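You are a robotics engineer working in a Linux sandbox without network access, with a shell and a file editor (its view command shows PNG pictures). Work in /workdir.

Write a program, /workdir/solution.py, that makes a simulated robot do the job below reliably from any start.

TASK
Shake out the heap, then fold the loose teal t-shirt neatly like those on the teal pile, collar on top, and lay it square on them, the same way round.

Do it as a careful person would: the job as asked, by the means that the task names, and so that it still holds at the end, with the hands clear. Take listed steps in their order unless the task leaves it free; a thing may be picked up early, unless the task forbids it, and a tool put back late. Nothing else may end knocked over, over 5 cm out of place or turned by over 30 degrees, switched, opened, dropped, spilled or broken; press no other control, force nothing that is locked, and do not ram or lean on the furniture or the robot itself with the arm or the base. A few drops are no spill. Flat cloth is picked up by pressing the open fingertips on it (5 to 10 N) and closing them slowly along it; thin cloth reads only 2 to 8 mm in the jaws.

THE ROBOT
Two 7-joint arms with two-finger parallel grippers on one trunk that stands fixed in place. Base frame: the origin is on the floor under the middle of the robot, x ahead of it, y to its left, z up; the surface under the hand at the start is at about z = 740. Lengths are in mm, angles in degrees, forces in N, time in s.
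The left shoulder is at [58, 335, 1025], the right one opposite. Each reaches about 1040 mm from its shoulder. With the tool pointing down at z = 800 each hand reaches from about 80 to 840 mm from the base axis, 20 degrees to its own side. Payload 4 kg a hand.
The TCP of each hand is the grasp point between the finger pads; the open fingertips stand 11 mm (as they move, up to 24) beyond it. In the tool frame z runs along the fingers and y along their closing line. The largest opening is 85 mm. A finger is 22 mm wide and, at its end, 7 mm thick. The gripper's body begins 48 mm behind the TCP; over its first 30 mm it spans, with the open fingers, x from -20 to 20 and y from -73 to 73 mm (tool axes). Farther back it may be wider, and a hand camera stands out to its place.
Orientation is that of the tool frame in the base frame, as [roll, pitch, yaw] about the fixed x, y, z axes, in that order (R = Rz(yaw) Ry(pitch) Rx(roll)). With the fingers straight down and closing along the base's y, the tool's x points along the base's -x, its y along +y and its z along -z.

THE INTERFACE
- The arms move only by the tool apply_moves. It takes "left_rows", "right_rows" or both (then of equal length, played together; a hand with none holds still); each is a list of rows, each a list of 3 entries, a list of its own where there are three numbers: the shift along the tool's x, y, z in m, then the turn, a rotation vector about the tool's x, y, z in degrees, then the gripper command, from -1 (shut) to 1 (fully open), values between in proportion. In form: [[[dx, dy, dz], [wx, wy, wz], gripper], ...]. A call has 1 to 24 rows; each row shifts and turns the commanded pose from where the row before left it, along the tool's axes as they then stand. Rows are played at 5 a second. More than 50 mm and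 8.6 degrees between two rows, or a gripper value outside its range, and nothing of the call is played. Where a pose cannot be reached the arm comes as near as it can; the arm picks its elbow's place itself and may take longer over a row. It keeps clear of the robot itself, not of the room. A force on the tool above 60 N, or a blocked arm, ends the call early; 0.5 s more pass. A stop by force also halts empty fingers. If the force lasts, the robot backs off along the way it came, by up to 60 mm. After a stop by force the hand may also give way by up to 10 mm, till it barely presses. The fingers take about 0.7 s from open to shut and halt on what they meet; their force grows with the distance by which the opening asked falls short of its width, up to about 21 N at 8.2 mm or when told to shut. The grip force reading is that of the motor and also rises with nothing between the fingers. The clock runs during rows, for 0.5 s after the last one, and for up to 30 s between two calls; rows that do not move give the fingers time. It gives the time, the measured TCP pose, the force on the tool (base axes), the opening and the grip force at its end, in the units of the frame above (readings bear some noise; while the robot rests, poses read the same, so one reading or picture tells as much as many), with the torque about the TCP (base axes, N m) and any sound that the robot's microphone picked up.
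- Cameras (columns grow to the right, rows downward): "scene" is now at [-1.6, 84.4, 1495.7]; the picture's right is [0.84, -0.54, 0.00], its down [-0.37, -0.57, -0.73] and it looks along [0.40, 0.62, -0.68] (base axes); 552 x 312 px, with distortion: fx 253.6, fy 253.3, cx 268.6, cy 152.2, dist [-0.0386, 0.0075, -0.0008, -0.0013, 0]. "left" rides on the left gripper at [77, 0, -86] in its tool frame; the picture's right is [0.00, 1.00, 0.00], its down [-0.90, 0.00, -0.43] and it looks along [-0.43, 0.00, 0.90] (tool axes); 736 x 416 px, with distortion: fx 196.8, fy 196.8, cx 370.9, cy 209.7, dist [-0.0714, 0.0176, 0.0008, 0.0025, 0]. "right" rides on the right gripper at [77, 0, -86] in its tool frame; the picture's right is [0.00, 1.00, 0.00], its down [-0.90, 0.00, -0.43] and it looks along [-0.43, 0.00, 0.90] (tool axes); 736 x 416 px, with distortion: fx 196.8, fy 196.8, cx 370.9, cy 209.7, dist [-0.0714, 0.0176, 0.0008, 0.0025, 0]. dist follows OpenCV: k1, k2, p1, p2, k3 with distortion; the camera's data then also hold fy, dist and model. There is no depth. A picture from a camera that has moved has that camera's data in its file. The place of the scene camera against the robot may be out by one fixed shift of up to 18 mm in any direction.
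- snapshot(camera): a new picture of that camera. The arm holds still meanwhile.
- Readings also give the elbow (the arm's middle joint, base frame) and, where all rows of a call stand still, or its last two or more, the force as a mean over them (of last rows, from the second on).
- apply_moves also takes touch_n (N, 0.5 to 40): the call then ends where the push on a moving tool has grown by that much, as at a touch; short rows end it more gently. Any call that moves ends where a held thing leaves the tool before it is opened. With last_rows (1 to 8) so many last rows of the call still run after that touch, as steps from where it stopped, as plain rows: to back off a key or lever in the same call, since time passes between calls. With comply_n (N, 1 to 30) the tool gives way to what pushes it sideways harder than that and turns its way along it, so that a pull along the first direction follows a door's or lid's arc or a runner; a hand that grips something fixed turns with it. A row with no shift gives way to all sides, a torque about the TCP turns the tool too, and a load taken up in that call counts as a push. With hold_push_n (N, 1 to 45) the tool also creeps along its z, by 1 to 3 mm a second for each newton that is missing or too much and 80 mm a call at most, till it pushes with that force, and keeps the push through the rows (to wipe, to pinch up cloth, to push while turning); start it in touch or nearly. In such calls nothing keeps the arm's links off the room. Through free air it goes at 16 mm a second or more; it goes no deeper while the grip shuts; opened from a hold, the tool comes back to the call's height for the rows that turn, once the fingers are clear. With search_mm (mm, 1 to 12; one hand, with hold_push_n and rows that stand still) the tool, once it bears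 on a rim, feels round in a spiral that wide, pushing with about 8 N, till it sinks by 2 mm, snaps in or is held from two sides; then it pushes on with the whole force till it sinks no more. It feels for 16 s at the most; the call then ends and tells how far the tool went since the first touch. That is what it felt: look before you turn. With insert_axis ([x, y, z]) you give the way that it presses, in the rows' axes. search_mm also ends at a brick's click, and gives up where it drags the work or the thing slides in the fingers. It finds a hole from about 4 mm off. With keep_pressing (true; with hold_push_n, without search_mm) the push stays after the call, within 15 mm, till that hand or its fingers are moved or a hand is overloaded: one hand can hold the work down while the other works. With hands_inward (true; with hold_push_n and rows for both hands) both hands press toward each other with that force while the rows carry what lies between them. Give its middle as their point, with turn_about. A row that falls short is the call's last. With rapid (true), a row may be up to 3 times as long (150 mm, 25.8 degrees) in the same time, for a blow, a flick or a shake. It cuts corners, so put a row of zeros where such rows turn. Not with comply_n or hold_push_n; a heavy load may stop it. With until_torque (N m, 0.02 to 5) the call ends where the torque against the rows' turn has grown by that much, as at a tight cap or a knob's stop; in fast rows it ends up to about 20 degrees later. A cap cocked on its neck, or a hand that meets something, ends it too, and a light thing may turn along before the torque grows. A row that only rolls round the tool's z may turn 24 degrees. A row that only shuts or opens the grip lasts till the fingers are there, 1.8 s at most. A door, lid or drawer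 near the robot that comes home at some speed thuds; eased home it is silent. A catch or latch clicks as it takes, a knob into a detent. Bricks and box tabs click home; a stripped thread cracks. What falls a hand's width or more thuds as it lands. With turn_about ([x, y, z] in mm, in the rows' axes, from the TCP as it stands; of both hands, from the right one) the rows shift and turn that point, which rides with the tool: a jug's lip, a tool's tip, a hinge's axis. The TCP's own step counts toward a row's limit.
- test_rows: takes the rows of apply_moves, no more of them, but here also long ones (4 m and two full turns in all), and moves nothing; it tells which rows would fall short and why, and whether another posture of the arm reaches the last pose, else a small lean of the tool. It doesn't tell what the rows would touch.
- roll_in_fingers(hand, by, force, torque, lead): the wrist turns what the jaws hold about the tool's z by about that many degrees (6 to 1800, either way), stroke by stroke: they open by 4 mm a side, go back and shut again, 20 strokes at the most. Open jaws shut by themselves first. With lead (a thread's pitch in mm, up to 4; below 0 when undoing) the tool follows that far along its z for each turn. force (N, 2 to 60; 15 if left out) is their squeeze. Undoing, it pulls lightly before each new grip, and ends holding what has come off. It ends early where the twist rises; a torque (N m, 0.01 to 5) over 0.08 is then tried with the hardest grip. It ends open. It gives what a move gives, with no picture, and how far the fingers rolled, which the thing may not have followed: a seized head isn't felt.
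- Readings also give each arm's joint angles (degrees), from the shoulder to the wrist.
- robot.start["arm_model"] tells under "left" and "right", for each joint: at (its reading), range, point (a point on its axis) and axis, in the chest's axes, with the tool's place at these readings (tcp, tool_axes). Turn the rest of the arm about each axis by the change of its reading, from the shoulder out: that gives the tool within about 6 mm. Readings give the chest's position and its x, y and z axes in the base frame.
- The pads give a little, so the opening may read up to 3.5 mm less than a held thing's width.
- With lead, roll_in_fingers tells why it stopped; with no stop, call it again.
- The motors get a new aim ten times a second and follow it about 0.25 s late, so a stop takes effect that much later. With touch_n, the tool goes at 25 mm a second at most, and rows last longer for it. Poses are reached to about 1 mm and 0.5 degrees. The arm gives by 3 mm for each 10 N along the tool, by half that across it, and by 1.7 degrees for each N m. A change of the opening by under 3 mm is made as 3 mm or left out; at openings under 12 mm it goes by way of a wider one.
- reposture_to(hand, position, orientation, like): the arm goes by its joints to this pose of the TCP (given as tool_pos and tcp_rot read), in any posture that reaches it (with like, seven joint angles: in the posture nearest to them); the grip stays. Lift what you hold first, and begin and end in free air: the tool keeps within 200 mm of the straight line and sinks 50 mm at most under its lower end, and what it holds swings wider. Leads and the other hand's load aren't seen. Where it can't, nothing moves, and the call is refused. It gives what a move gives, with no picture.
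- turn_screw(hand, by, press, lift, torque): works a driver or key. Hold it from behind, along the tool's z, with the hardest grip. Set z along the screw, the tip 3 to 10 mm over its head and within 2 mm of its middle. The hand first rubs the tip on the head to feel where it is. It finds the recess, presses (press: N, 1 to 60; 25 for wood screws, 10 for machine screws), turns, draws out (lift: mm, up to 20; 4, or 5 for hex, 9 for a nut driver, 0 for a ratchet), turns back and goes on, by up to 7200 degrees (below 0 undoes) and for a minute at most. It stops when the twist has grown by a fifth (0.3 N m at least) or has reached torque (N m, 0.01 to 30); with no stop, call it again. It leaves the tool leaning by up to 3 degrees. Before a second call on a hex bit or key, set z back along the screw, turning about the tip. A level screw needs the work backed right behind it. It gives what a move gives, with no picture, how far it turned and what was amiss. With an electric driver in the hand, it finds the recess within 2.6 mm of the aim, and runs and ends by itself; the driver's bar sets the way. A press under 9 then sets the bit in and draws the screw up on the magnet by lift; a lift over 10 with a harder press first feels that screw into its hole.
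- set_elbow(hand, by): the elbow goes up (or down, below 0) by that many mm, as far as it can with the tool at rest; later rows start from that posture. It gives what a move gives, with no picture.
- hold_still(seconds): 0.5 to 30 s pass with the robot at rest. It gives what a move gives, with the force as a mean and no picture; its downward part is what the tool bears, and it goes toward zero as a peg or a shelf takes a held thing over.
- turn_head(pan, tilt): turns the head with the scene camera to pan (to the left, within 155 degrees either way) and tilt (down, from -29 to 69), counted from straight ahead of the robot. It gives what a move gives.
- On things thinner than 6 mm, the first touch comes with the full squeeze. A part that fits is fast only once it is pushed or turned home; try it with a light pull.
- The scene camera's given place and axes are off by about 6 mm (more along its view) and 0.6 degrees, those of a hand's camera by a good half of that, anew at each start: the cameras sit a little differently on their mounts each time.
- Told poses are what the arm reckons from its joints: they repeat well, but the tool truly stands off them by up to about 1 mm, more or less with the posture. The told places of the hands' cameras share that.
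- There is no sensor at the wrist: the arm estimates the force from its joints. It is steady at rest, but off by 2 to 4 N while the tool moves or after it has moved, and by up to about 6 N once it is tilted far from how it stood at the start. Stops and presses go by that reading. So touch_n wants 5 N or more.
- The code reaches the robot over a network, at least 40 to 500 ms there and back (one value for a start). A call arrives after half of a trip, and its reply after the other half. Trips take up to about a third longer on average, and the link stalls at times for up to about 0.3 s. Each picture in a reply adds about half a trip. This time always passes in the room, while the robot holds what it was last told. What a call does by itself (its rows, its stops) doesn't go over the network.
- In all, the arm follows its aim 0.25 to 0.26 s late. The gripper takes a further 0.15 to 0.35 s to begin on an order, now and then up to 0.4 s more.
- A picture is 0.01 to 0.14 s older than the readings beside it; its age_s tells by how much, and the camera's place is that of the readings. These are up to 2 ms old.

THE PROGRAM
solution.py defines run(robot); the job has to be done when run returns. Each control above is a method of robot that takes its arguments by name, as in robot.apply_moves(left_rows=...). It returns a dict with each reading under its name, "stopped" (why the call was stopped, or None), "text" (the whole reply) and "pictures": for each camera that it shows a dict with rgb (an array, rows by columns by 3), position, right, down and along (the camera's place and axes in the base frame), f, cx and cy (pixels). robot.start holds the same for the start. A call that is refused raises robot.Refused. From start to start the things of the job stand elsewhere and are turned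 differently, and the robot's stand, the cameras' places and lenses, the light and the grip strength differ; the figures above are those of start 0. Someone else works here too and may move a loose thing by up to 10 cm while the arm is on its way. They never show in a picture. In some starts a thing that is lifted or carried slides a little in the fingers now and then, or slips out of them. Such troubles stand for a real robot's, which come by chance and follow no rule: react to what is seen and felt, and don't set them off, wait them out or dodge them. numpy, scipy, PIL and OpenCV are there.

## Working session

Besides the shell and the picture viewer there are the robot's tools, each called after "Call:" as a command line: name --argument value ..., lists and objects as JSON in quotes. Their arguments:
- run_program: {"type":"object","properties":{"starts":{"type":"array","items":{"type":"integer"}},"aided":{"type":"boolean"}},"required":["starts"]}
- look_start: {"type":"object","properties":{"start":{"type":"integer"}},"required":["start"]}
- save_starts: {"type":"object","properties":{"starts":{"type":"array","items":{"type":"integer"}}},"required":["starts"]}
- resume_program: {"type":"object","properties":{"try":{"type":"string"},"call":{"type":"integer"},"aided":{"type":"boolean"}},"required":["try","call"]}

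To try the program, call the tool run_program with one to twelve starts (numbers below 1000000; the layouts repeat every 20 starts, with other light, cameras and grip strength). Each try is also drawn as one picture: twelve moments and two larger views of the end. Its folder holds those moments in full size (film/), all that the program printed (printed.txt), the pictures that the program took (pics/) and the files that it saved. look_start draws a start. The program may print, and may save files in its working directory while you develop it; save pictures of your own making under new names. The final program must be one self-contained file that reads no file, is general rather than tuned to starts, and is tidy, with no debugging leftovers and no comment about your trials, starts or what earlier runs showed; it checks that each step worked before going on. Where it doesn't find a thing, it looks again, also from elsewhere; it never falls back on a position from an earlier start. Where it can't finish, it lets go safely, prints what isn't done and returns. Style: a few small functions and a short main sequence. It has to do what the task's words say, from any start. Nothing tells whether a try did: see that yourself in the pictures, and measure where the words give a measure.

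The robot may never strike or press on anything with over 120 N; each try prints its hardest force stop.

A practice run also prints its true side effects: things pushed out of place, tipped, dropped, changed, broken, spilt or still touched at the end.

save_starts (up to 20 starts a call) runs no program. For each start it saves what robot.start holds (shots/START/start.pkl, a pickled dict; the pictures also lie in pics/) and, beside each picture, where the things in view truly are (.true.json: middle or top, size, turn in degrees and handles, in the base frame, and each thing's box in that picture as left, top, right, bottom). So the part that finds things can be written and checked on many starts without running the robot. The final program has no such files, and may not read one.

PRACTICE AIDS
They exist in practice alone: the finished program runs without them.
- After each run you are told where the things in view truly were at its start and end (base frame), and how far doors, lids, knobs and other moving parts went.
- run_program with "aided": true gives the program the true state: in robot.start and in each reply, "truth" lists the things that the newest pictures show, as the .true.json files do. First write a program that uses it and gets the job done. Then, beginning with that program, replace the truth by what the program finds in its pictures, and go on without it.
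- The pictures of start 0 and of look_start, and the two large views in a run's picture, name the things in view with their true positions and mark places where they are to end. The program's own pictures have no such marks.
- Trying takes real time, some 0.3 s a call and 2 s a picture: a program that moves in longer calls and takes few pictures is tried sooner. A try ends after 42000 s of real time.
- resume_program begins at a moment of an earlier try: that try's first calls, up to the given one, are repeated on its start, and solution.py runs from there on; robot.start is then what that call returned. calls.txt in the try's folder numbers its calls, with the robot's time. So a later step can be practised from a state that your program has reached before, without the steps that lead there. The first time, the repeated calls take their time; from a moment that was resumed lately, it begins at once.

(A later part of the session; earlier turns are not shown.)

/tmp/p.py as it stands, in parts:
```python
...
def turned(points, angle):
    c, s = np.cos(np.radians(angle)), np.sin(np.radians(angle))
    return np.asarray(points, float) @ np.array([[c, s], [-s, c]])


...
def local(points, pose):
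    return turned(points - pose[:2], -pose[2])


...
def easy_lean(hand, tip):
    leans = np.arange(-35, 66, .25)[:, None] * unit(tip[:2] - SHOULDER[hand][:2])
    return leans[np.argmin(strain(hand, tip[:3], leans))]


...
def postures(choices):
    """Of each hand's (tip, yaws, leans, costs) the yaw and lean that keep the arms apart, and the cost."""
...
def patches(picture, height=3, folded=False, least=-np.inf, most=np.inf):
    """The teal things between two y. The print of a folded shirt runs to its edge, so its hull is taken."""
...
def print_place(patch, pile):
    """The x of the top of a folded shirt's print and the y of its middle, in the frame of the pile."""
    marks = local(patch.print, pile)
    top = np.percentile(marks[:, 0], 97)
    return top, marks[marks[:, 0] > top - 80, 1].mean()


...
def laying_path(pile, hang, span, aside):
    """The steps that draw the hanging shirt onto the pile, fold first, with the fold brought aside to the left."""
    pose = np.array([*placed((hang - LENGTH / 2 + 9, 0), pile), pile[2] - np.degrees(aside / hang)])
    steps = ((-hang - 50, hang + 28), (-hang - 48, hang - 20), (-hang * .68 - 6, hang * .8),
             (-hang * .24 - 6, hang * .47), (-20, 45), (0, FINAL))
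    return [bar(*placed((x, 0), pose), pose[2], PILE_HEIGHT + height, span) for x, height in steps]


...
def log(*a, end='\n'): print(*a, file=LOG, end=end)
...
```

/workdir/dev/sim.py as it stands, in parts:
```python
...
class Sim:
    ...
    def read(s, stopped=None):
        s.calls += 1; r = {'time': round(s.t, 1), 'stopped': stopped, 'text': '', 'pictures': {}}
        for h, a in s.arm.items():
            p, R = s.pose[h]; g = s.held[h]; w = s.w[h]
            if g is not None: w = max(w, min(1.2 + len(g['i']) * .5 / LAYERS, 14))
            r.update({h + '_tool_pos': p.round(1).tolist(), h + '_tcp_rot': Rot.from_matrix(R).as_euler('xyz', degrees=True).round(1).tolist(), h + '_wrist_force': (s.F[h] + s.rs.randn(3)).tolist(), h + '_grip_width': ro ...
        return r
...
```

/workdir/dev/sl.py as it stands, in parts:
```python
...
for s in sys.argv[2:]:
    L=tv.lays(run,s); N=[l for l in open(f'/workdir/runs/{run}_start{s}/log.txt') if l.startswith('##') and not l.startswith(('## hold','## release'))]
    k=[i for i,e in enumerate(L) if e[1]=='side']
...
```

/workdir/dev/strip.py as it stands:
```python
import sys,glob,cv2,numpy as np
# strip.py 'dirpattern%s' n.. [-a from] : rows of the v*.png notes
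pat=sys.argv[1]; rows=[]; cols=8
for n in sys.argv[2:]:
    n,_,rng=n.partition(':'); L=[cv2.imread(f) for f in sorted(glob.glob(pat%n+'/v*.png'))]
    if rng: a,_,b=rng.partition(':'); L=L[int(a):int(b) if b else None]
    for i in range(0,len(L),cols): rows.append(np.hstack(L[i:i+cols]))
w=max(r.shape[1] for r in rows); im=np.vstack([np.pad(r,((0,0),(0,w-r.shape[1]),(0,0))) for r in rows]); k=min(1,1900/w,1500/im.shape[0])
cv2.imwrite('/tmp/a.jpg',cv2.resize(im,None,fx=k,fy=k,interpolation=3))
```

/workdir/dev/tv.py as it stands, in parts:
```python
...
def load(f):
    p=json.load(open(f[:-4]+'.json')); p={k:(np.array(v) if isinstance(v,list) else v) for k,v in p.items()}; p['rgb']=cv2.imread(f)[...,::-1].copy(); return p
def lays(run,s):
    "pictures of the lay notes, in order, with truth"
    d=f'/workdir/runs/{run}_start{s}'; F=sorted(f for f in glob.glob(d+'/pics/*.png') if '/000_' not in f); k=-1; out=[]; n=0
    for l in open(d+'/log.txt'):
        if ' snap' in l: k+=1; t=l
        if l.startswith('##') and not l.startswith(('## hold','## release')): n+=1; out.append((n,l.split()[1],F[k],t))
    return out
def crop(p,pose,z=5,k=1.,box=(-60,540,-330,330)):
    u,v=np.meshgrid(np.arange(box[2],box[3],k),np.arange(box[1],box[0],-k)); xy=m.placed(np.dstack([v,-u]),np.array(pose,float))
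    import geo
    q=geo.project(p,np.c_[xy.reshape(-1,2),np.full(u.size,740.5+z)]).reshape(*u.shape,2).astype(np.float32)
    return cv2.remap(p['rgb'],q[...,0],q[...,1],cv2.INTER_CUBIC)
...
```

View /tmp/a.jpg

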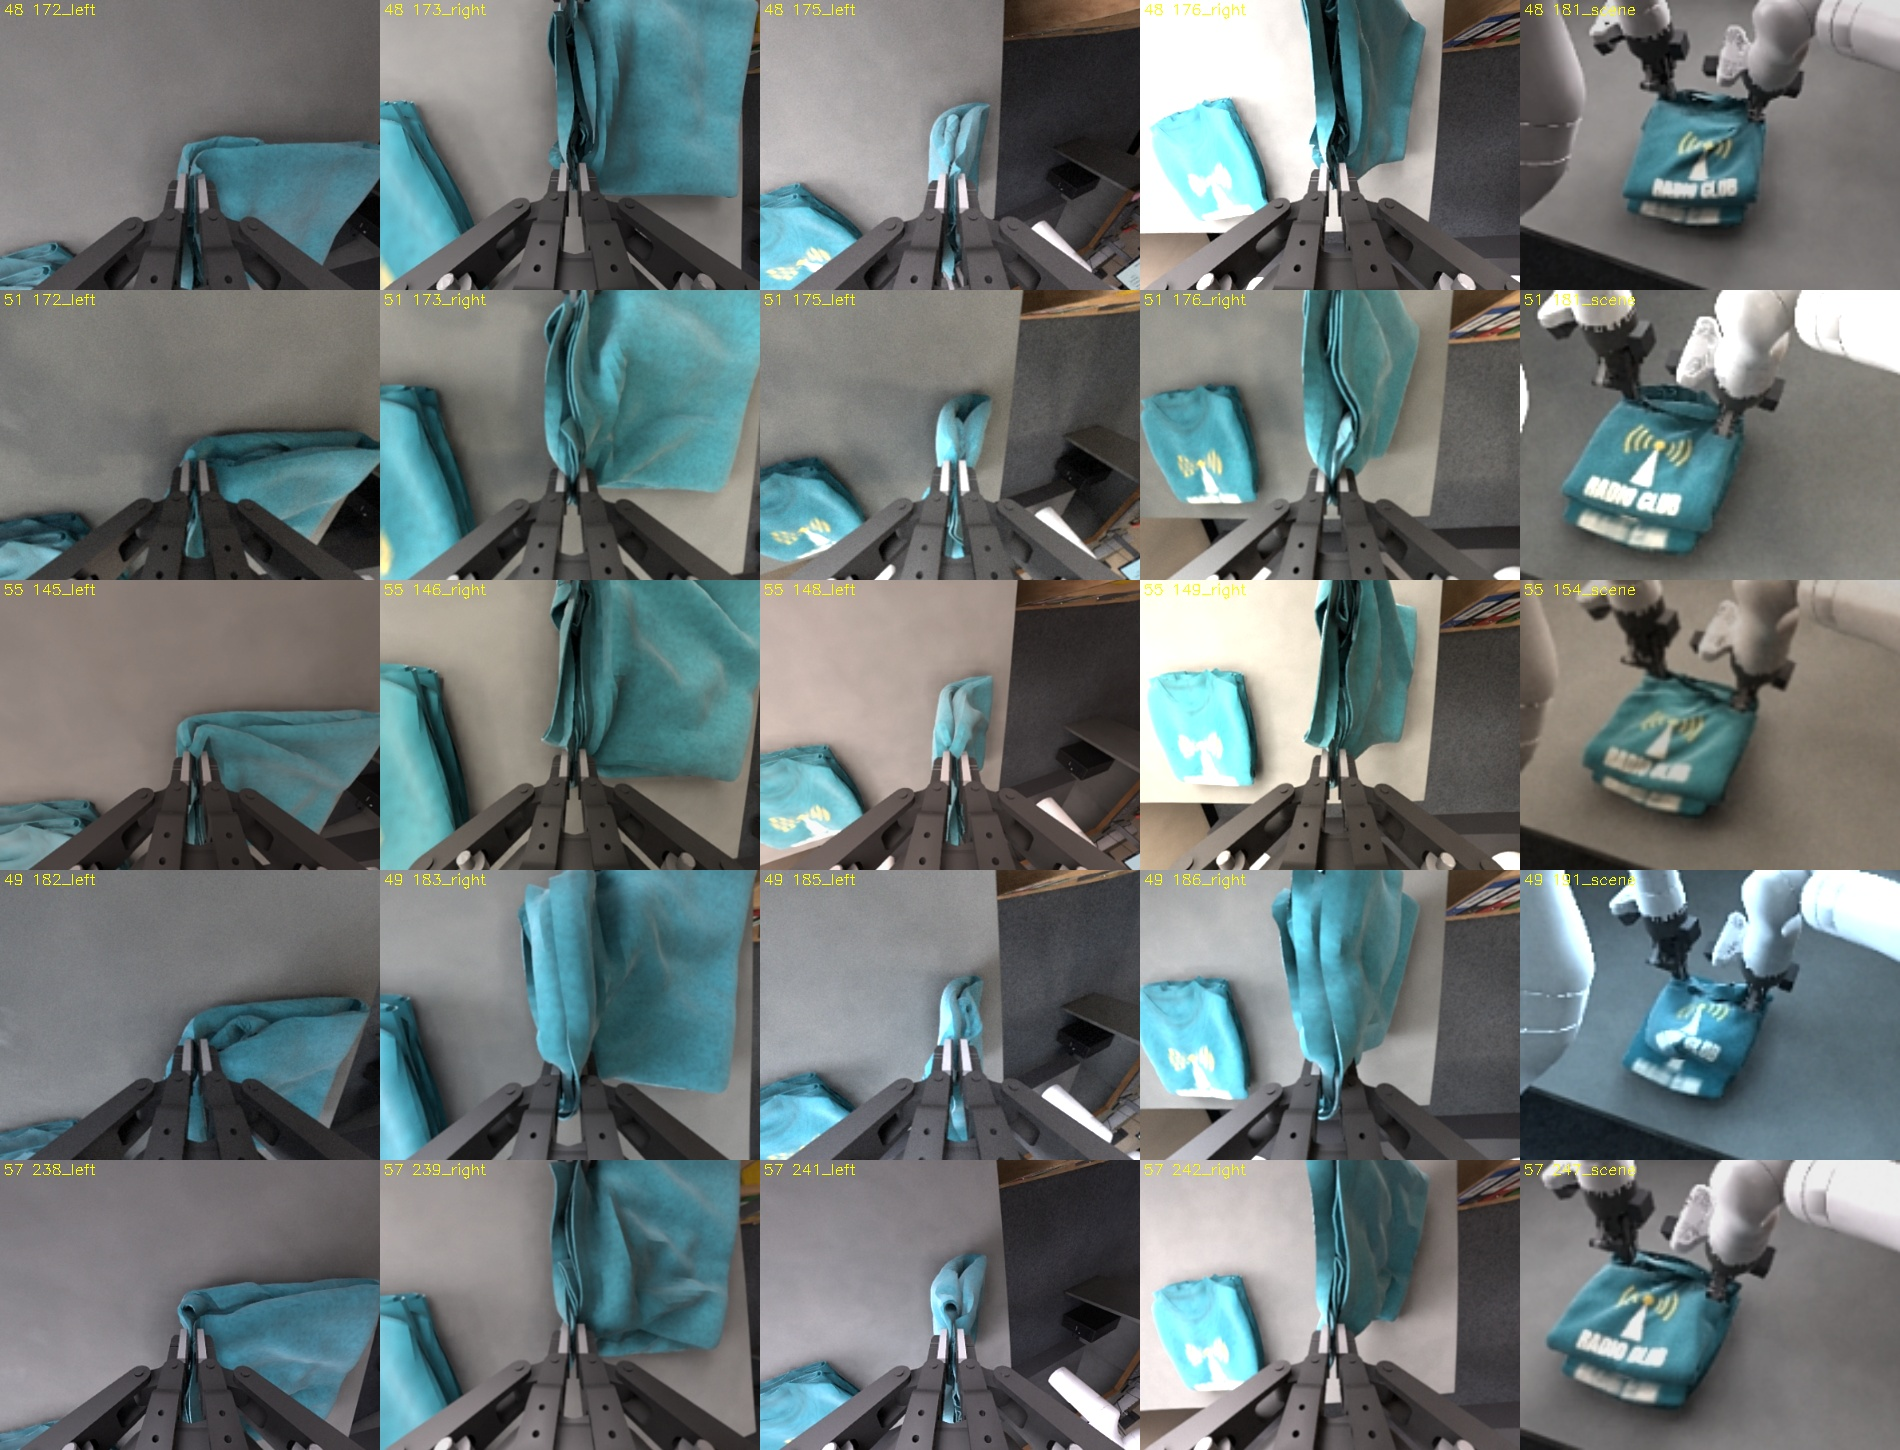

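```bash
cd /workdir/dev; cat > st2.py <<'E'
import re,glob,sys,numpy as np
rows=[]
for run in sys.argv[1:]:
  for f in sorted(glob.glob(f'../runs/{run}_start*/log.txt')):
    prev=None; pend=None; tr=None; hold=None; n=0
    for l in open(f):
        q=re.search(r"truth (\[.*?\]) neck (\S+ \S+)",l)
        if q: tr=np.array([list(map(float,x.split()))[:2] for x in eval(q[1])])
        d=dict(re.findall(r'(\w+)=(\S+)',l))
        if l.startswith('##') and not l.startswith(('## hold','## release')): n+=1
        if l.startswith('## hold'): hold=' '.join(l.split()[2:4]) if 'side' in l else l.split()[2]
        if l.startswith('## release side'): pend=d
        if l.startswith('## lay'):
            cur=(int(float(d['out'])),int(float(d['short'])),int(float(d['yoke'])),int(float(d['area'])/1000),int(l.split()[4]))
            if pend and hold=='side 1':
                rows.append((int(pend['span']),int(pend['slant']),pend.get('rise',''),f.split('start')[1][:2]+'.%d'%n,int(pend['apart']),prev,cur))
            pend=None; prev=cur
for r in sorted(rows,key=lambda r:(r[0],r[1],r[2],r[5][2]>45 or r[5][3]<140)): print(*r[:5],'%d/%d/%d a%d'%r[5][:4],'->','%d/%d/%d a%d ang %d'%r[6])
E
python st2.py 015
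```

```text
340 3  49.8 348 9/26/5 a162 -> 37/74/74 a150 ang 78
340 3  51.8 354 8/54/2 a156 -> 14/42/8 a159 ang 77
340 3  51.9 332 14/42/8 a159 -> 15/38/4 a163 ang 78
340 3  54.6 365 10/31/25 a154 -> 9/51/51 a150 ang 78
340 3  56.11 340 5/36/4 a158 -> 12/44/4 a156 ang 82
340 3  57.11 347 11/51/2 a155 -> 13/55/2 a153 ang 80
340 9  48.8 302 18/52/5 a161 -> 54/78/78 a144 ang 89
340 9  50.10 344 36/75/5 a147 -> 12/34/9 a155 ang 87
340 9  52.7 331 12/39/35 a152 -> 42/68/68 a147 ang 88
340 9  57.15 314 15/60/2 a155 -> 12/31/2 a157 ang 80
340 9  48.10 363 39/55/55 a158 -> 9/2/2 a172 ang 84
340 9  52.8 335 42/68/68 a147 -> 8/45/2 a162 ang 80
340 9  54.7 341 9/51/51 a150 -> 10/38/4 a158 ang 84
340 9  56.10 341 17/79/79 a154 -> 5/36/4 a158 ang 82
357 3  50.11 325 12/34/9 a155 -> 10/37/18 a154 ang 81
357 3  51.7 329 9/47/28 a147 -> 8/54/2 a156 ang 72
357 3  52.9 350 8/45/2 a162 -> 8/25/4 a167 ang 78
357 3  54.8 341 10/38/4 a158 -> 6/33/4 a159 ang 80
357 3  57.8 330 10/36/7 a160 -> 17/76/-2 a148 ang 76
357 3  57.10 356 8/49/2 a156 -> 11/51/2 a155 ang 73
357 3  58.12 331 10/23/23 a160 -> 11/32/10 a158 ang 80
357 3  58.13 346 11/32/10 a158 -> 8/24/5 a164 ang 77
357 3  59.11 353 8/44/16 a150 -> 27/45/26 a148 ang 76
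357 3  59.12 349 27/45/26 a148 -> 22/38/20 a153 ang 78
357 9  49.10 358 7/34/2 a163 -> 4/27/4 a162 ang 82
357 9  50.8 291 14/36/2 a156 -> 38/86/86 a148 ang 86
357 9  51.10 342 15/38/4 a163 -> 6/12/2 a170 ang 82
357 9  53.8 293 18/59/4 a153 -> 22/53/49 a130 ang 70
357 9  55.7 346 14/63/2 a161 -> 8/31/4 a165 ang 80
357 9  55.8 346 8/31/4 a165 -> 8/6/4 a169 ang 82
357 9  56.12 332 12/44/4 a156 -> 5/23/6 a162 ang 83
357 9  57.9 344 17/76/-2 a148 -> 8/49/2 a156 ang 78
357 9  59.10 247 9/80/7 a145 -> 8/44/16 a150 ang 74
357 9  48.9 331 54/78/78 a144 -> 39/55/55 a158 ang 88
357 9  49.9 323 37/74/74 a150 -> 7/34/2 a163 ang 80
357 9  50.9 334 38/86/86 a148 -> 36/75/5 a147 ang 76
```

```bash
cd /workdir/dev; cat lv.py | head -20; python lv.py 015 51.7 51.8 51.9 51.10 54.6 54.7 54.8 52.7 52.8 52.9 57.9 57.11 55.6 55.7 49.8 49.9 49.10 50.11
```

```text
import sys,re; sys.path.insert(0,'/workdir/dev')
import tv,cv2,numpy as np
m=tv.m; R=[]
for a in sys.argv[2:]:
    s,n=map(int,a.split('.')); e=[x for x in tv.lays(sys.argv[1],s) if x[0]==n][0]; p=tv.load(e[2]); P=max(m.patches(p),key=lambda q:q.area); pose,_=m.fit(P,m.SHIRT)
    K=1.25; box=(-30,500,-285,285); im=tv.crop(p,pose,4,K,box).astype(np.float32); im=np.clip((im-np.percentile(im,2)*.7)*(150/np.median(im)),0,255).astype(np.uint8)
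    px=lambda q:np.int32(np.c_[-box[2]-q[:,1],box[1]-q[:,0]]/K)
    for a_,b in zip(m.SHIRT,np.roll(m.SHIRT,1,0)):
        for q in px(np.linspace(a_,b,2+int(np.linalg.norm(a_-b)/5))): im[q[1],q[0]]=255,60,60
    q=re.search(r"truth (\[.*?\]) neck (\S+ \S+ \S+)",e[3])
    if q:
        c=np.array([list(map(float,x.split())) for x in eval(q[1])+[q[2]]])
        for i,r in enumerate(px(m.local(c[:,:2],pose))): cv2.circle(im,tuple(map(int,r)),2,(255,255,0),-1); cv2.putText(im,'%d'%(c[i,2]-740),(int(r[0])+4,int(r[1])),0,.4,(255,255,0))
    cv2.putText(im,a,(5,20),0,.6,(255,255,0)); R.append(im)
R+=[R[0]*0]*(-len(R)%4); cv2.imwrite('/tmp/a.jpg',np.vstack([np.hstack(R[i:i+4]) for i in range(0,len(R),4)])[...,::-1])
```

View /tmp/a.jpg

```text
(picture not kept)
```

```bash
cd /workdir/dev; cat tv.py | head -30; cat > sp.py <<'E'
import sys,glob,re,numpy as np,tv
m=tv.m
for run,starts in [(sys.argv[1],sys.argv[2:])]:
  for s in starts:
    L=open(f'../runs/{run}_start{s}/log.txt').read().split('\n')
    laid=[l for l in L if l.startswith('## laid')]
    if not laid: continue
    pile=np.array(list(map(float,laid[-1].split()[2:5]))); d=dict(re.findall(r'(\w+)=(\S+)',laid[-1]))
    F=sorted(glob.glob(f'../runs/{run}_start{s}/pics/*_scene.png'))[1:]
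    out=[]
    for i,f in enumerate(F):
        if run=='015' and i==1: continue
        p=tv.load(f); P=[q for q in m.patches(p,41+36*(i>0),True,pile[1]-147) if q.face_up]
        if P:
            t=m.print_place(P[0],pile); mk=m.local(P[0].print,pile); out.append('%4.0f %4.0f low %4.0f rim %4.0f'%(*t,np.percentile(mk[:,0],3),m.local(P[0].rim,pile)[:,0].min()))
    i=max(j for j,l in enumerate(L) if l.startswith('## release off')); 
    tr=[l for l in L[:i] if 'truth' in l][-1]; tr2=[l for l in L[i:] if 'truth' in l][0]
    nk=lambda l:m.local(np.array(list(map(float,re.search(r'neck (\S+ \S+)',l)[1].split()))),pile).round()
    print(s,' | '.join(out),'=> final',d['top'],d['middle'],'neck',nk(tr),nk(tr2))
E
python sp.py 015 $(seq 48 59); python sp.py 014 36 37 38 42 43 45 47
```

```text
import sys,glob,re,json,cv2,numpy as np,importlib.util
sp=importlib.util.spec_from_file_location('m','/workdir/dev/main.py'); m=importlib.util.module_from_spec(sp); sp.loader.exec_module(m)
def load(f):
    p=json.load(open(f[:-4]+'.json')); p={k:(np.array(v) if isinstance(v,list) else v) for k,v in p.items()}; p['rgb']=cv2.imread(f)[...,::-1].copy(); return p
def lays(run,s):
    "pictures of the lay notes, in order, with truth"
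    d=f'/workdir/runs/{run}_start{s}'; F=sorted(f for f in glob.glob(d+'/pics/*.png') if '/000_' not in f); k=-1; out=[]; n=0
    for l in open(d+'/log.txt'):
        if ' snap' in l: k+=1; t=l
        if l.startswith('##') and not l.startswith(('## hold','## release')): n+=1; out.append((n,l.split()[1],F[k],t))
    return out
def crop(p,pose,z=5,k=1.,box=(-60,540,-330,330)):
    u,v=np.meshgrid(np.arange(box[2],box[3],k),np.arange(box[1],box[0],-k)); xy=m.placed(np.dstack([v,-u]),np.array(pose,float))
    import geo
    q=geo.project(p,np.c_[xy.reshape(-1,2),np.full(u.size,740.5+z)]).reshape(*u.shape,2).astype(np.float32)
    return cv2.remap(p['rgb'],q[...,0],q[...,1],cv2.INTER_CUBIC)
if __name__=='__main__':
    R=[]
    for a in sys.argv[2:]:
        s,n=map(int,a.split('.')); e=[x for x in lays(sys.argv[1],s) if x[0]==n][0]; p=load(e[2]); P=max(m.patches(p),key=lambda q:q.area); pose,_=m.fit(P,m.SHIRT)
        im=crop(p,pose); im=np.clip(im*(120/np.median(im)),0,255).astype(np.uint8)
        for g in range(0,501,100): im[540-g,::4]=255,255,0
        for g in range(-300,301,100): im[::4,330+g]=255,255,0
        cv2.polylines(im,[np.int32(np.c_[330-m.SHIRT[:,1],540-m.SHIRT[:,0]])],True,(255,60,60)); cv2.putText(im,a,(5,20),0,.6,(255,255,0)); R.append(im)
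    R+=[R[0]*0]*(-len(R)%3); cv2.imwrite('/tmp/a.jpg',np.vstack([np.hstack(R[i:i+3]) for i in range(0,len(R),3)])[...,::-1])
48   -9   -9 low -108 rim -120 |    6  -29 low -125 rim -139 |   12  -13 low -125 rim -139 => final 0.66 2.64 neck [ 76. -20.] [119. -15.]
49  -16   -4 low -115 rim -126 |   34  -18 low -130 rim -143 |   35   -9 low -131 rim -143 => final 17.91 -14.99 neck [ 35. -29.] [118. -15.]
50  -12    4 low -113 rim -125 |   24  -11 low -130 rim -142 |   26   -2 low -130 rim -142 => final 20.84 0.94 neck [ 41. -24.] [115. -12.]
51  -30    9 low -130 rim -139 |    5    3 low -145 rim -155 => final 21.72 -2.67 neck [ 65. -17.] [134.  -2.]
52  -18   -5 low -119 rim -131 |  -12    1 low -129 rim -149 => final -17.19 9.09 neck [ 66. -20.] [89. -7.]
54    1    7 low -103 rim -116 |   32    7 low -126 rim -140 => final 17.44 7.14 neck [ 61. -15.] [109.   5.]
55  -10   19 low -108 rim -119 |    8   13 low -123 rim -137 => final 3.32 7.08 neck [81.  3.] [125.  10.]
56  -14    2 low -112 rim -123 |   14   -8 low -128 rim -140 => final 22.31 -0.77 neck [ 51. -36.] [128. -12.]
57  -22    8 low -122 rim -132 |   13    9 low -140 rim -150 => final 15.53 11.33 neck [ 67. -11.] [122.   1.]
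58   -4  -17 low -101 rim -115 |   -0  -11 low -112 rim -127 => final -2.28 15.96 neck [42. -4.] [100.   1.]
59  -27    3 low -126 rim -138 |  -17    4 low -141 rim -154 => final 0.11 7.98 neck [ 53. -12.] [100.  -7.]
36  -10    5 low -110 rim -123 |  -27    9 low -125 rim -139 => final -25.12 11.71 neck [48. -6.] [81. -5.]
37  -10   14 low -113 rim -123 |    2   16 low -126 rim -138 => final -10.54 0.25 neck [ 50. -13.] [91. -9.]
38  -36  -12 low -131 rim -144 |  -41   -3 low -138 rim -152 |  -43  -11 low -139 rim -149 => final -22.91 6.68 neck [ 53. -13.] [ 88. -12.]
42  -31   10 low -126 rim -138 |  -17   16 low -135 rim -147 => final 8.50 9.05 neck [ 68. -18.] [101. -20.]
43  -14    5 low -112 rim -124 |  -22    8 low -134 rim -152 => final -21.32 15.98 neck [ 42. -11.] [ 87. -13.]
45   -9    0 low -110 rim -124 |  -22   16 low -122 rim -143 |  -29    5 low -125 rim -139 => final -33.24 12.70 neck [ 41. -15.] [ 69. -14.]
47  -13   -4 low -113 rim -126 |  -13    5 low -127 rim -143 => final -11.90 9.69 neck [47. -7.] [78. -6.]
```

```bash
cd /workdir/dev
grep -A14 "^## release side" ../runs/015_start51/log.txt | tail -15 | cut -c1-46; python - <<'E'
import re,glob
for f in sorted(glob.glob('../runs/015_start*/log.txt')):
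    T=open(f).read(); r=[(float(a),float(b)) for a,b in re.findall(r'real (\S+) dt (\S+)',T)]
    print(f[-10:-8],round(sum(a for a,b in r)/3600,2),'h',round(sum(b for a,b in r)),'s',end=' | ')
import numpy as np, main as m
print()
for px,ang in ((490,0),(470,-15),(510,20)):
  pile=np.array([px,358,ang],float)
  for span in (148,158):
    path=m.laying_path(pile,190,span,0); o=[]
    for tips in (path[0],path[3],path[5]):
        ch={}
        for h,tip in zip(m.HANDS,tips+(0,0,m.TABLE)):
            leans=np.mgrid[-30:31:3,-30:31:3].reshape(2,-1).T+m.easy_lean(h,tip); ch[h]=(tip,np.full(len(leans),-90+ang),leans,0)
        p=m.postures(ch)[0]; o.append([m.turned(p[h][1],-ang).round().tolist() for h in m.HANDS])
    print(px,ang,span,o)
E
```

```text
## release side span=357 slant=9 apart=342
c77  14 real 21 dt 4.8 t 215 | L 341 366 797 F
c78  3 real 39 dt 1.5 t 217 | L 341 364 767 F 
c79  7 real 198 dt 2.8 t 220 | L 360 359 767 F
c80  1 real 101 dt 1.9 t 221 | L 361 359 791 F
c81  10 real 174 dt 4.3 t 226 | L 706 369 1287
c82  8 real 125 dt 3.4 t 229 | L 705 369 1290 
c83  17 real 156 dt 4.6 t 234 | L 338 369 775 
## release  ['336 369', '392 15', '-100 0'] h=
c84  9 real 67 dt 3.2 t 237 | L 286 441 905 F 
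c85  11 real 7 dt 3.3 t 240 | L 479 229 1251 F
c86 snap truth ['698 -40 742', '375 -1 749', '
## lay 537 -21 82  score=0.79 out=6.00 short=1
FLAT 10
c87  12 real 8 dt 4.5 t 245 | L 822 279 795 F 
48 3.92 h 394 s | 49 4.0 h 378 s | 50 4.3 h 472 s | 51 3.97 h 402 s | 52 3.72 h 327 s | 53 3.81 h 369 s | 54 3.53 h 309 s | 55 3.43 h 281 s | 56 4.14 h 436 s | 57 4.35 h 494 s | 58 4.2 h 454 s | 59 4.06 h 430 s | 
490 0 148 [[[-18.0, -6.0], [6.0, 13.0]], [[0.0, 0.0], [13.0, 18.0]], [[0.0, 0.0], [16.0, 20.0]]]
490 0 158 [[[-18.0, -7.0], [5.0, 12.0]], [[0.0, 0.0], [13.0, 17.0]], [[0.0, 0.0], [16.0, 19.0]]]
470 -15 148 [[[-12.0, -11.0], [2.0, 18.0]], [[1.0, -3.0], [6.0, 16.0]], [[1.0, -3.0], [7.0, 17.0]]]
470 -15 158 [[[-12.0, -10.0], [1.0, 17.0]], [[0.0, 0.0], [6.0, 16.0]], [[0.0, 0.0], [7.0, 16.0]]]
510 20 148 [[[-21.0, -5.0], [8.0, 7.0]], [[0.0, 0.0], [24.0, 15.0]], [[0.0, 0.0], [30.0, 17.0]]]
510 20 158 [[[-21.0, 1.0], [8.0, 6.0]], [[0.0, 0.0], [24.0, 14.0]], [[0.0, 0.0], [30.0, 17.0]]]
```

```bash
cd /workdir/dev; python - <<'E'
import re,glob,numpy as np
for run in ('015','014'):
  ends=[];rec=[]
  for f in sorted(glob.glob(f'../runs/{run}_start*/log.txt')):
    c=0
    for l in open(f):
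        q=re.search(r'^c\d+ +(\d+)? ?real (\S+) dt (\S+)',l)
        q2=re.search(r'real (\S+) dt',l)
        if q2: c+=float(q2[1])
        if q and q[1]=='7' and 1.9<float(q[3])<3.3 and float(q[2])>15: rec.append((c,float(q[2])/float(q[3])))
    ends.append(c)
  rec=np.array(rec); ends=np.array(ends)
  for t in np.arange(0,ends.max(),900):
    k=(rec[:,0]>=t)&(rec[:,0]<t+900)
    if k.any(): print(run,'%.2fh active %d n %d rate %.0f'%(t/3600,(ends>t+450).sum(),k.sum(),np.median(rec[k,1])),end=' | ')
  print()
E
```

```text
015 0.25h active 12 n 2 rate 75 | 015 0.50h active 12 n 10 rate 86 | 015 0.75h active 12 n 12 rate 82 | 015 1.00h active 12 n 6 rate 91 | 015 1.25h active 12 n 8 rate 93 | 015 1.50h active 12 n 7 rate 81 | 015 1.75h active 12 n 9 rate 82 | 015 2.00h active 12 n 10 rate 69 | 015 2.25h active 12 n 10 rate 64 | 015 2.50h active 12 n 10 rate 64 | 015 2.75h active 12 n 14 rate 51 | 015 3.00h active 12 n 17 rate 44 | 015 3.25h active 12 n 16 rate 58 | 015 3.50h active 10 n 21 rate 28 | 015 3.75h active 8 n 13 rate 36 | 015 4.00h active 4 n 6 rate 29 | 
014 0.25h active 12 n 16 rate 42 | 014 0.50h active 12 n 19 rate 40 | 014 0.75h active 12 n 15 rate 40 | 014 1.00h active 12 n 19 rate 34 | 014 1.25h active 12 n 14 rate 38 | 014 1.50h active 12 n 15 rate 53 | 014 1.75h active 12 n 21 rate 37 | 014 2.00h active 10 n 14 rate 34 | 014 2.25h active 6 n 7 rate 41 | 
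```

```bash
cd /workdir/runs; ls 015_start54/film; python - <<'E'
import cv2,glob
im=cv2.imread('015_start54/film.png'); print(im.shape)
for f in sorted(glob.glob('015_start54/film/*'))[-3:]: print(f,cv2.imread(f).shape)
E
```

```text
00_0s.png
01_16s.png
02_43s.png
03_66s.png
04_85s.png
05_105s.png
06_138s.png
07_166s.png
08_200s.png
09_236s.png
10_274s.png
11_309s.png
(1000, 1280, 3)
015_start54/film/09_236s.png (400, 640, 3)
015_start54/film/10_274s.png (400, 640, 3)
015_start54/film/11_309s.png (400, 640, 3)
```

```bash
cd /workdir/dev; cat > ob.py <<'E'
# ob.py RUN starts: oblique view (head camera, last) and top view of the end
import sys,glob,cv2,numpy as np
R=[]
for a in sys.argv[1:]:
    run,s=a.split(':'); im=cv2.imread(f'../runs/{run}_start{s}/film.png'); R.append(im[600:,:])
cv2.imwrite('/tmp/a.jpg',np.vstack(R))
E
python ob.py 015:54 015:55
```

```text
(no output)
```

View /tmp/a.jpg

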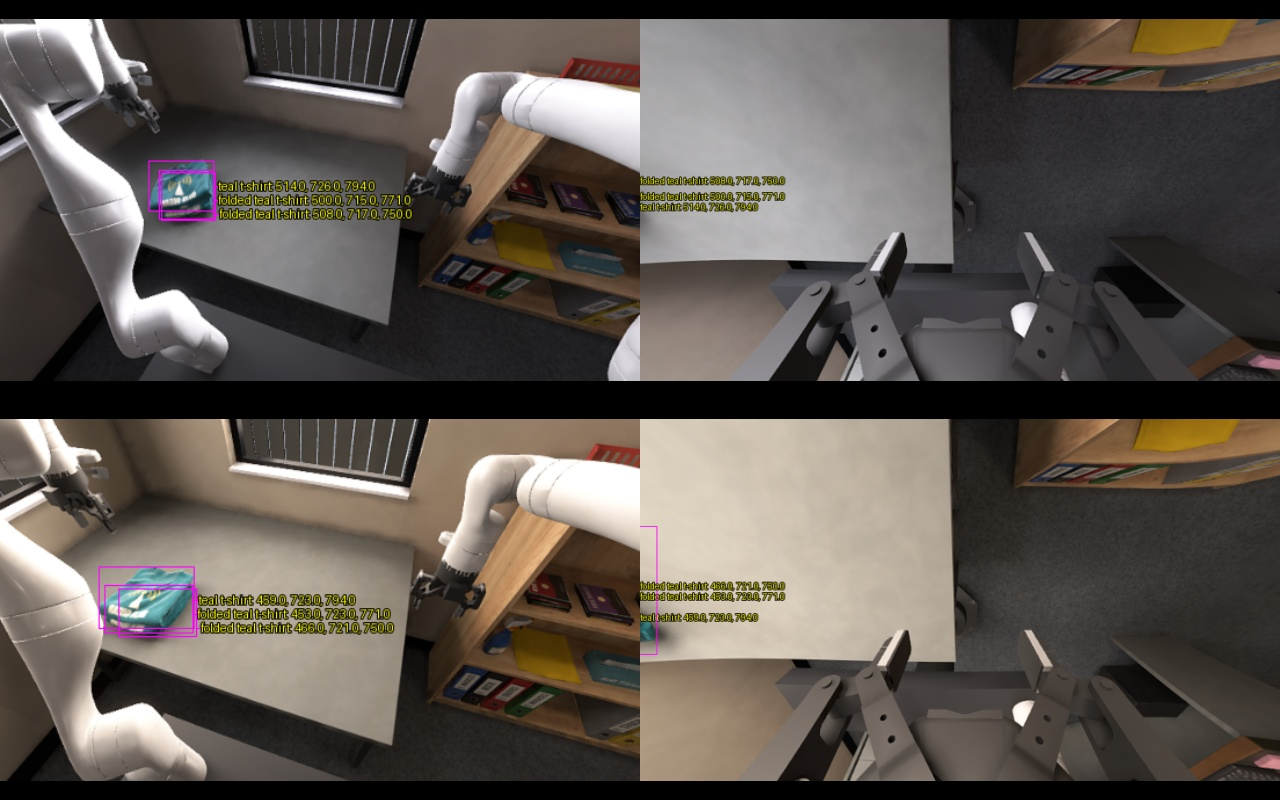

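```bash
cd /workdir/dev; cat > sd.py <<'E'
# sd.py RUN starts.. : accepted lay and the two side folds in the lay's frame
import sys,re,tv,cv2,numpy as np
m=tv.m; run=sys.argv[1]; R=[]
for s in sys.argv[2:]:
    L=tv.lays(run,s); N=[l for l in open(f'/workdir/runs/{run}_start{s}/log.txt') if l.startswith('##') and not l.startswith(('## hold','## release'))]
    k=[i for i,e in enumerate(L) if e[1]=='strip'][-1]; j=max(i for i in range(k) if L[i][1]=='lay'); pose=np.array(list(map(float,N[j].split()[2:5])))
    for i,box in ((j,(-25,495,-280,280)),(j+1,(-25,495,-140,280)),(k,(-25,495,-140,140))):
        K=1.35; im=tv.crop(tv.load(L[i][2]),pose,5,K,box); im=np.clip(im*(130/np.median(im[im.min(2)>20])),0,255).astype(np.uint8); px=lambda q:np.int32(np.c_[-box[2]-q[:,1],box[1]-q[:,0]]/K)
        if i==j+1: im=tv.crop(tv.load(L[i][2]),pose,5,K,(-25,495,-280,140)); im=np.clip(im*(130/np.median(im[im.min(2)>20])),0,255).astype(np.uint8); box=(-25,495,-280,140)
        for y in (-104,0,104):
            for p in px(np.linspace((0,y),(470,y),60)): im[p[1],p[0]]=255,60,60
        cv2.putText(im,s,(3,14),0,.5,(255,255,0)); R.append(im)
rows=[np.hstack(R[i:i+6]) for i in range(0,len(R),6)]; w=rows[0].shape[1]
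cv2.imwrite('/tmp/a.jpg',np.vstack([np.pad(r,((0,0),(0,w-r.shape[1]),(0,0))) for r in rows])[...,::-1],[1,92])
E
python sd.py 015 49 50 56 57 59 54 48 51
```

```text
(no output)
```

View /tmp/a.jpg

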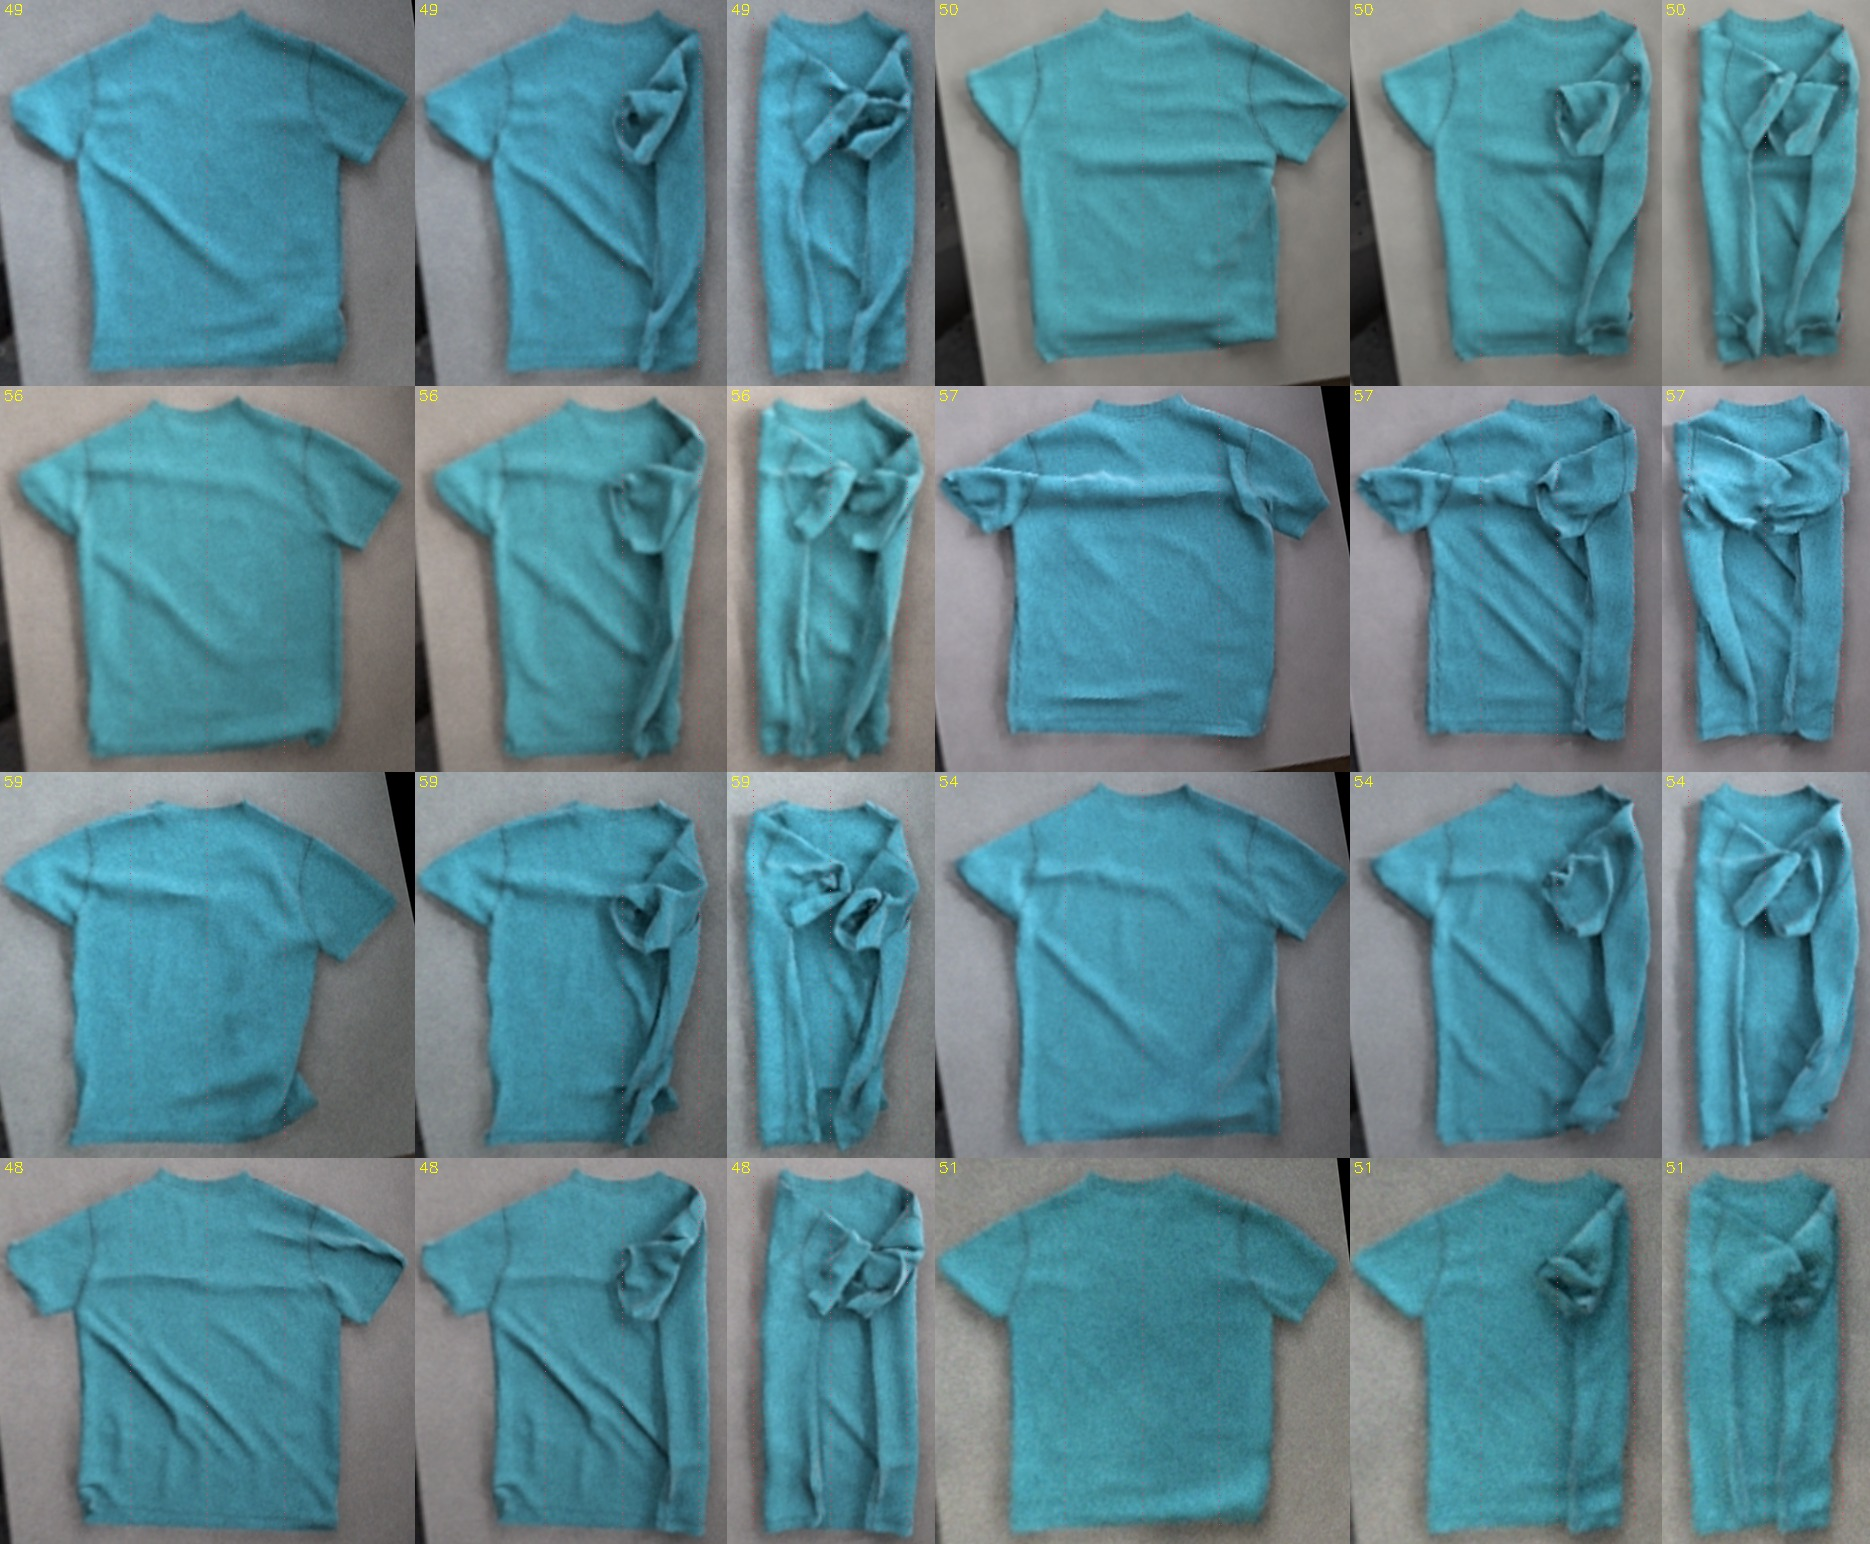

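```bash
cd /workdir/dev; python strip.py ../runs/015_start%s 53:5:21; grep "^## \(hold\|release thin\)" ../runs/015_start53/log.txt | cut -c1-90 | tail -13
```

```text
## hold side -1  ['338 362', '348 41'] score=0.61 shrink=0.90 cost=9.94
## hold side 1  ['842 215', '669 -21'] score=0.51 shrink=0.90 cost=74.68
## hold hem  ['671 -34', '399 4'] score=0.27 shrink=0.90 cost=6.43
## hold corner  ['682 412', '642 2'] score=0.38
## hold corner  ['355 385', '362 8'] score=0.43
## hold tip  ['742 368'] score=0.40
## hold ends  ['342 -20', '738 360'] score=0.27
## release thin  [] w=0.00
## hold tip  ['728 345'] score=0.27
## hold ends  ['345 -20', '740 340'] score=0.33
## hold corner  ['652 220', '358 438'] score=0.37
## release thin  [] w=0.40
## hold corner  ['635 218', '338 435'] score=0.28
```

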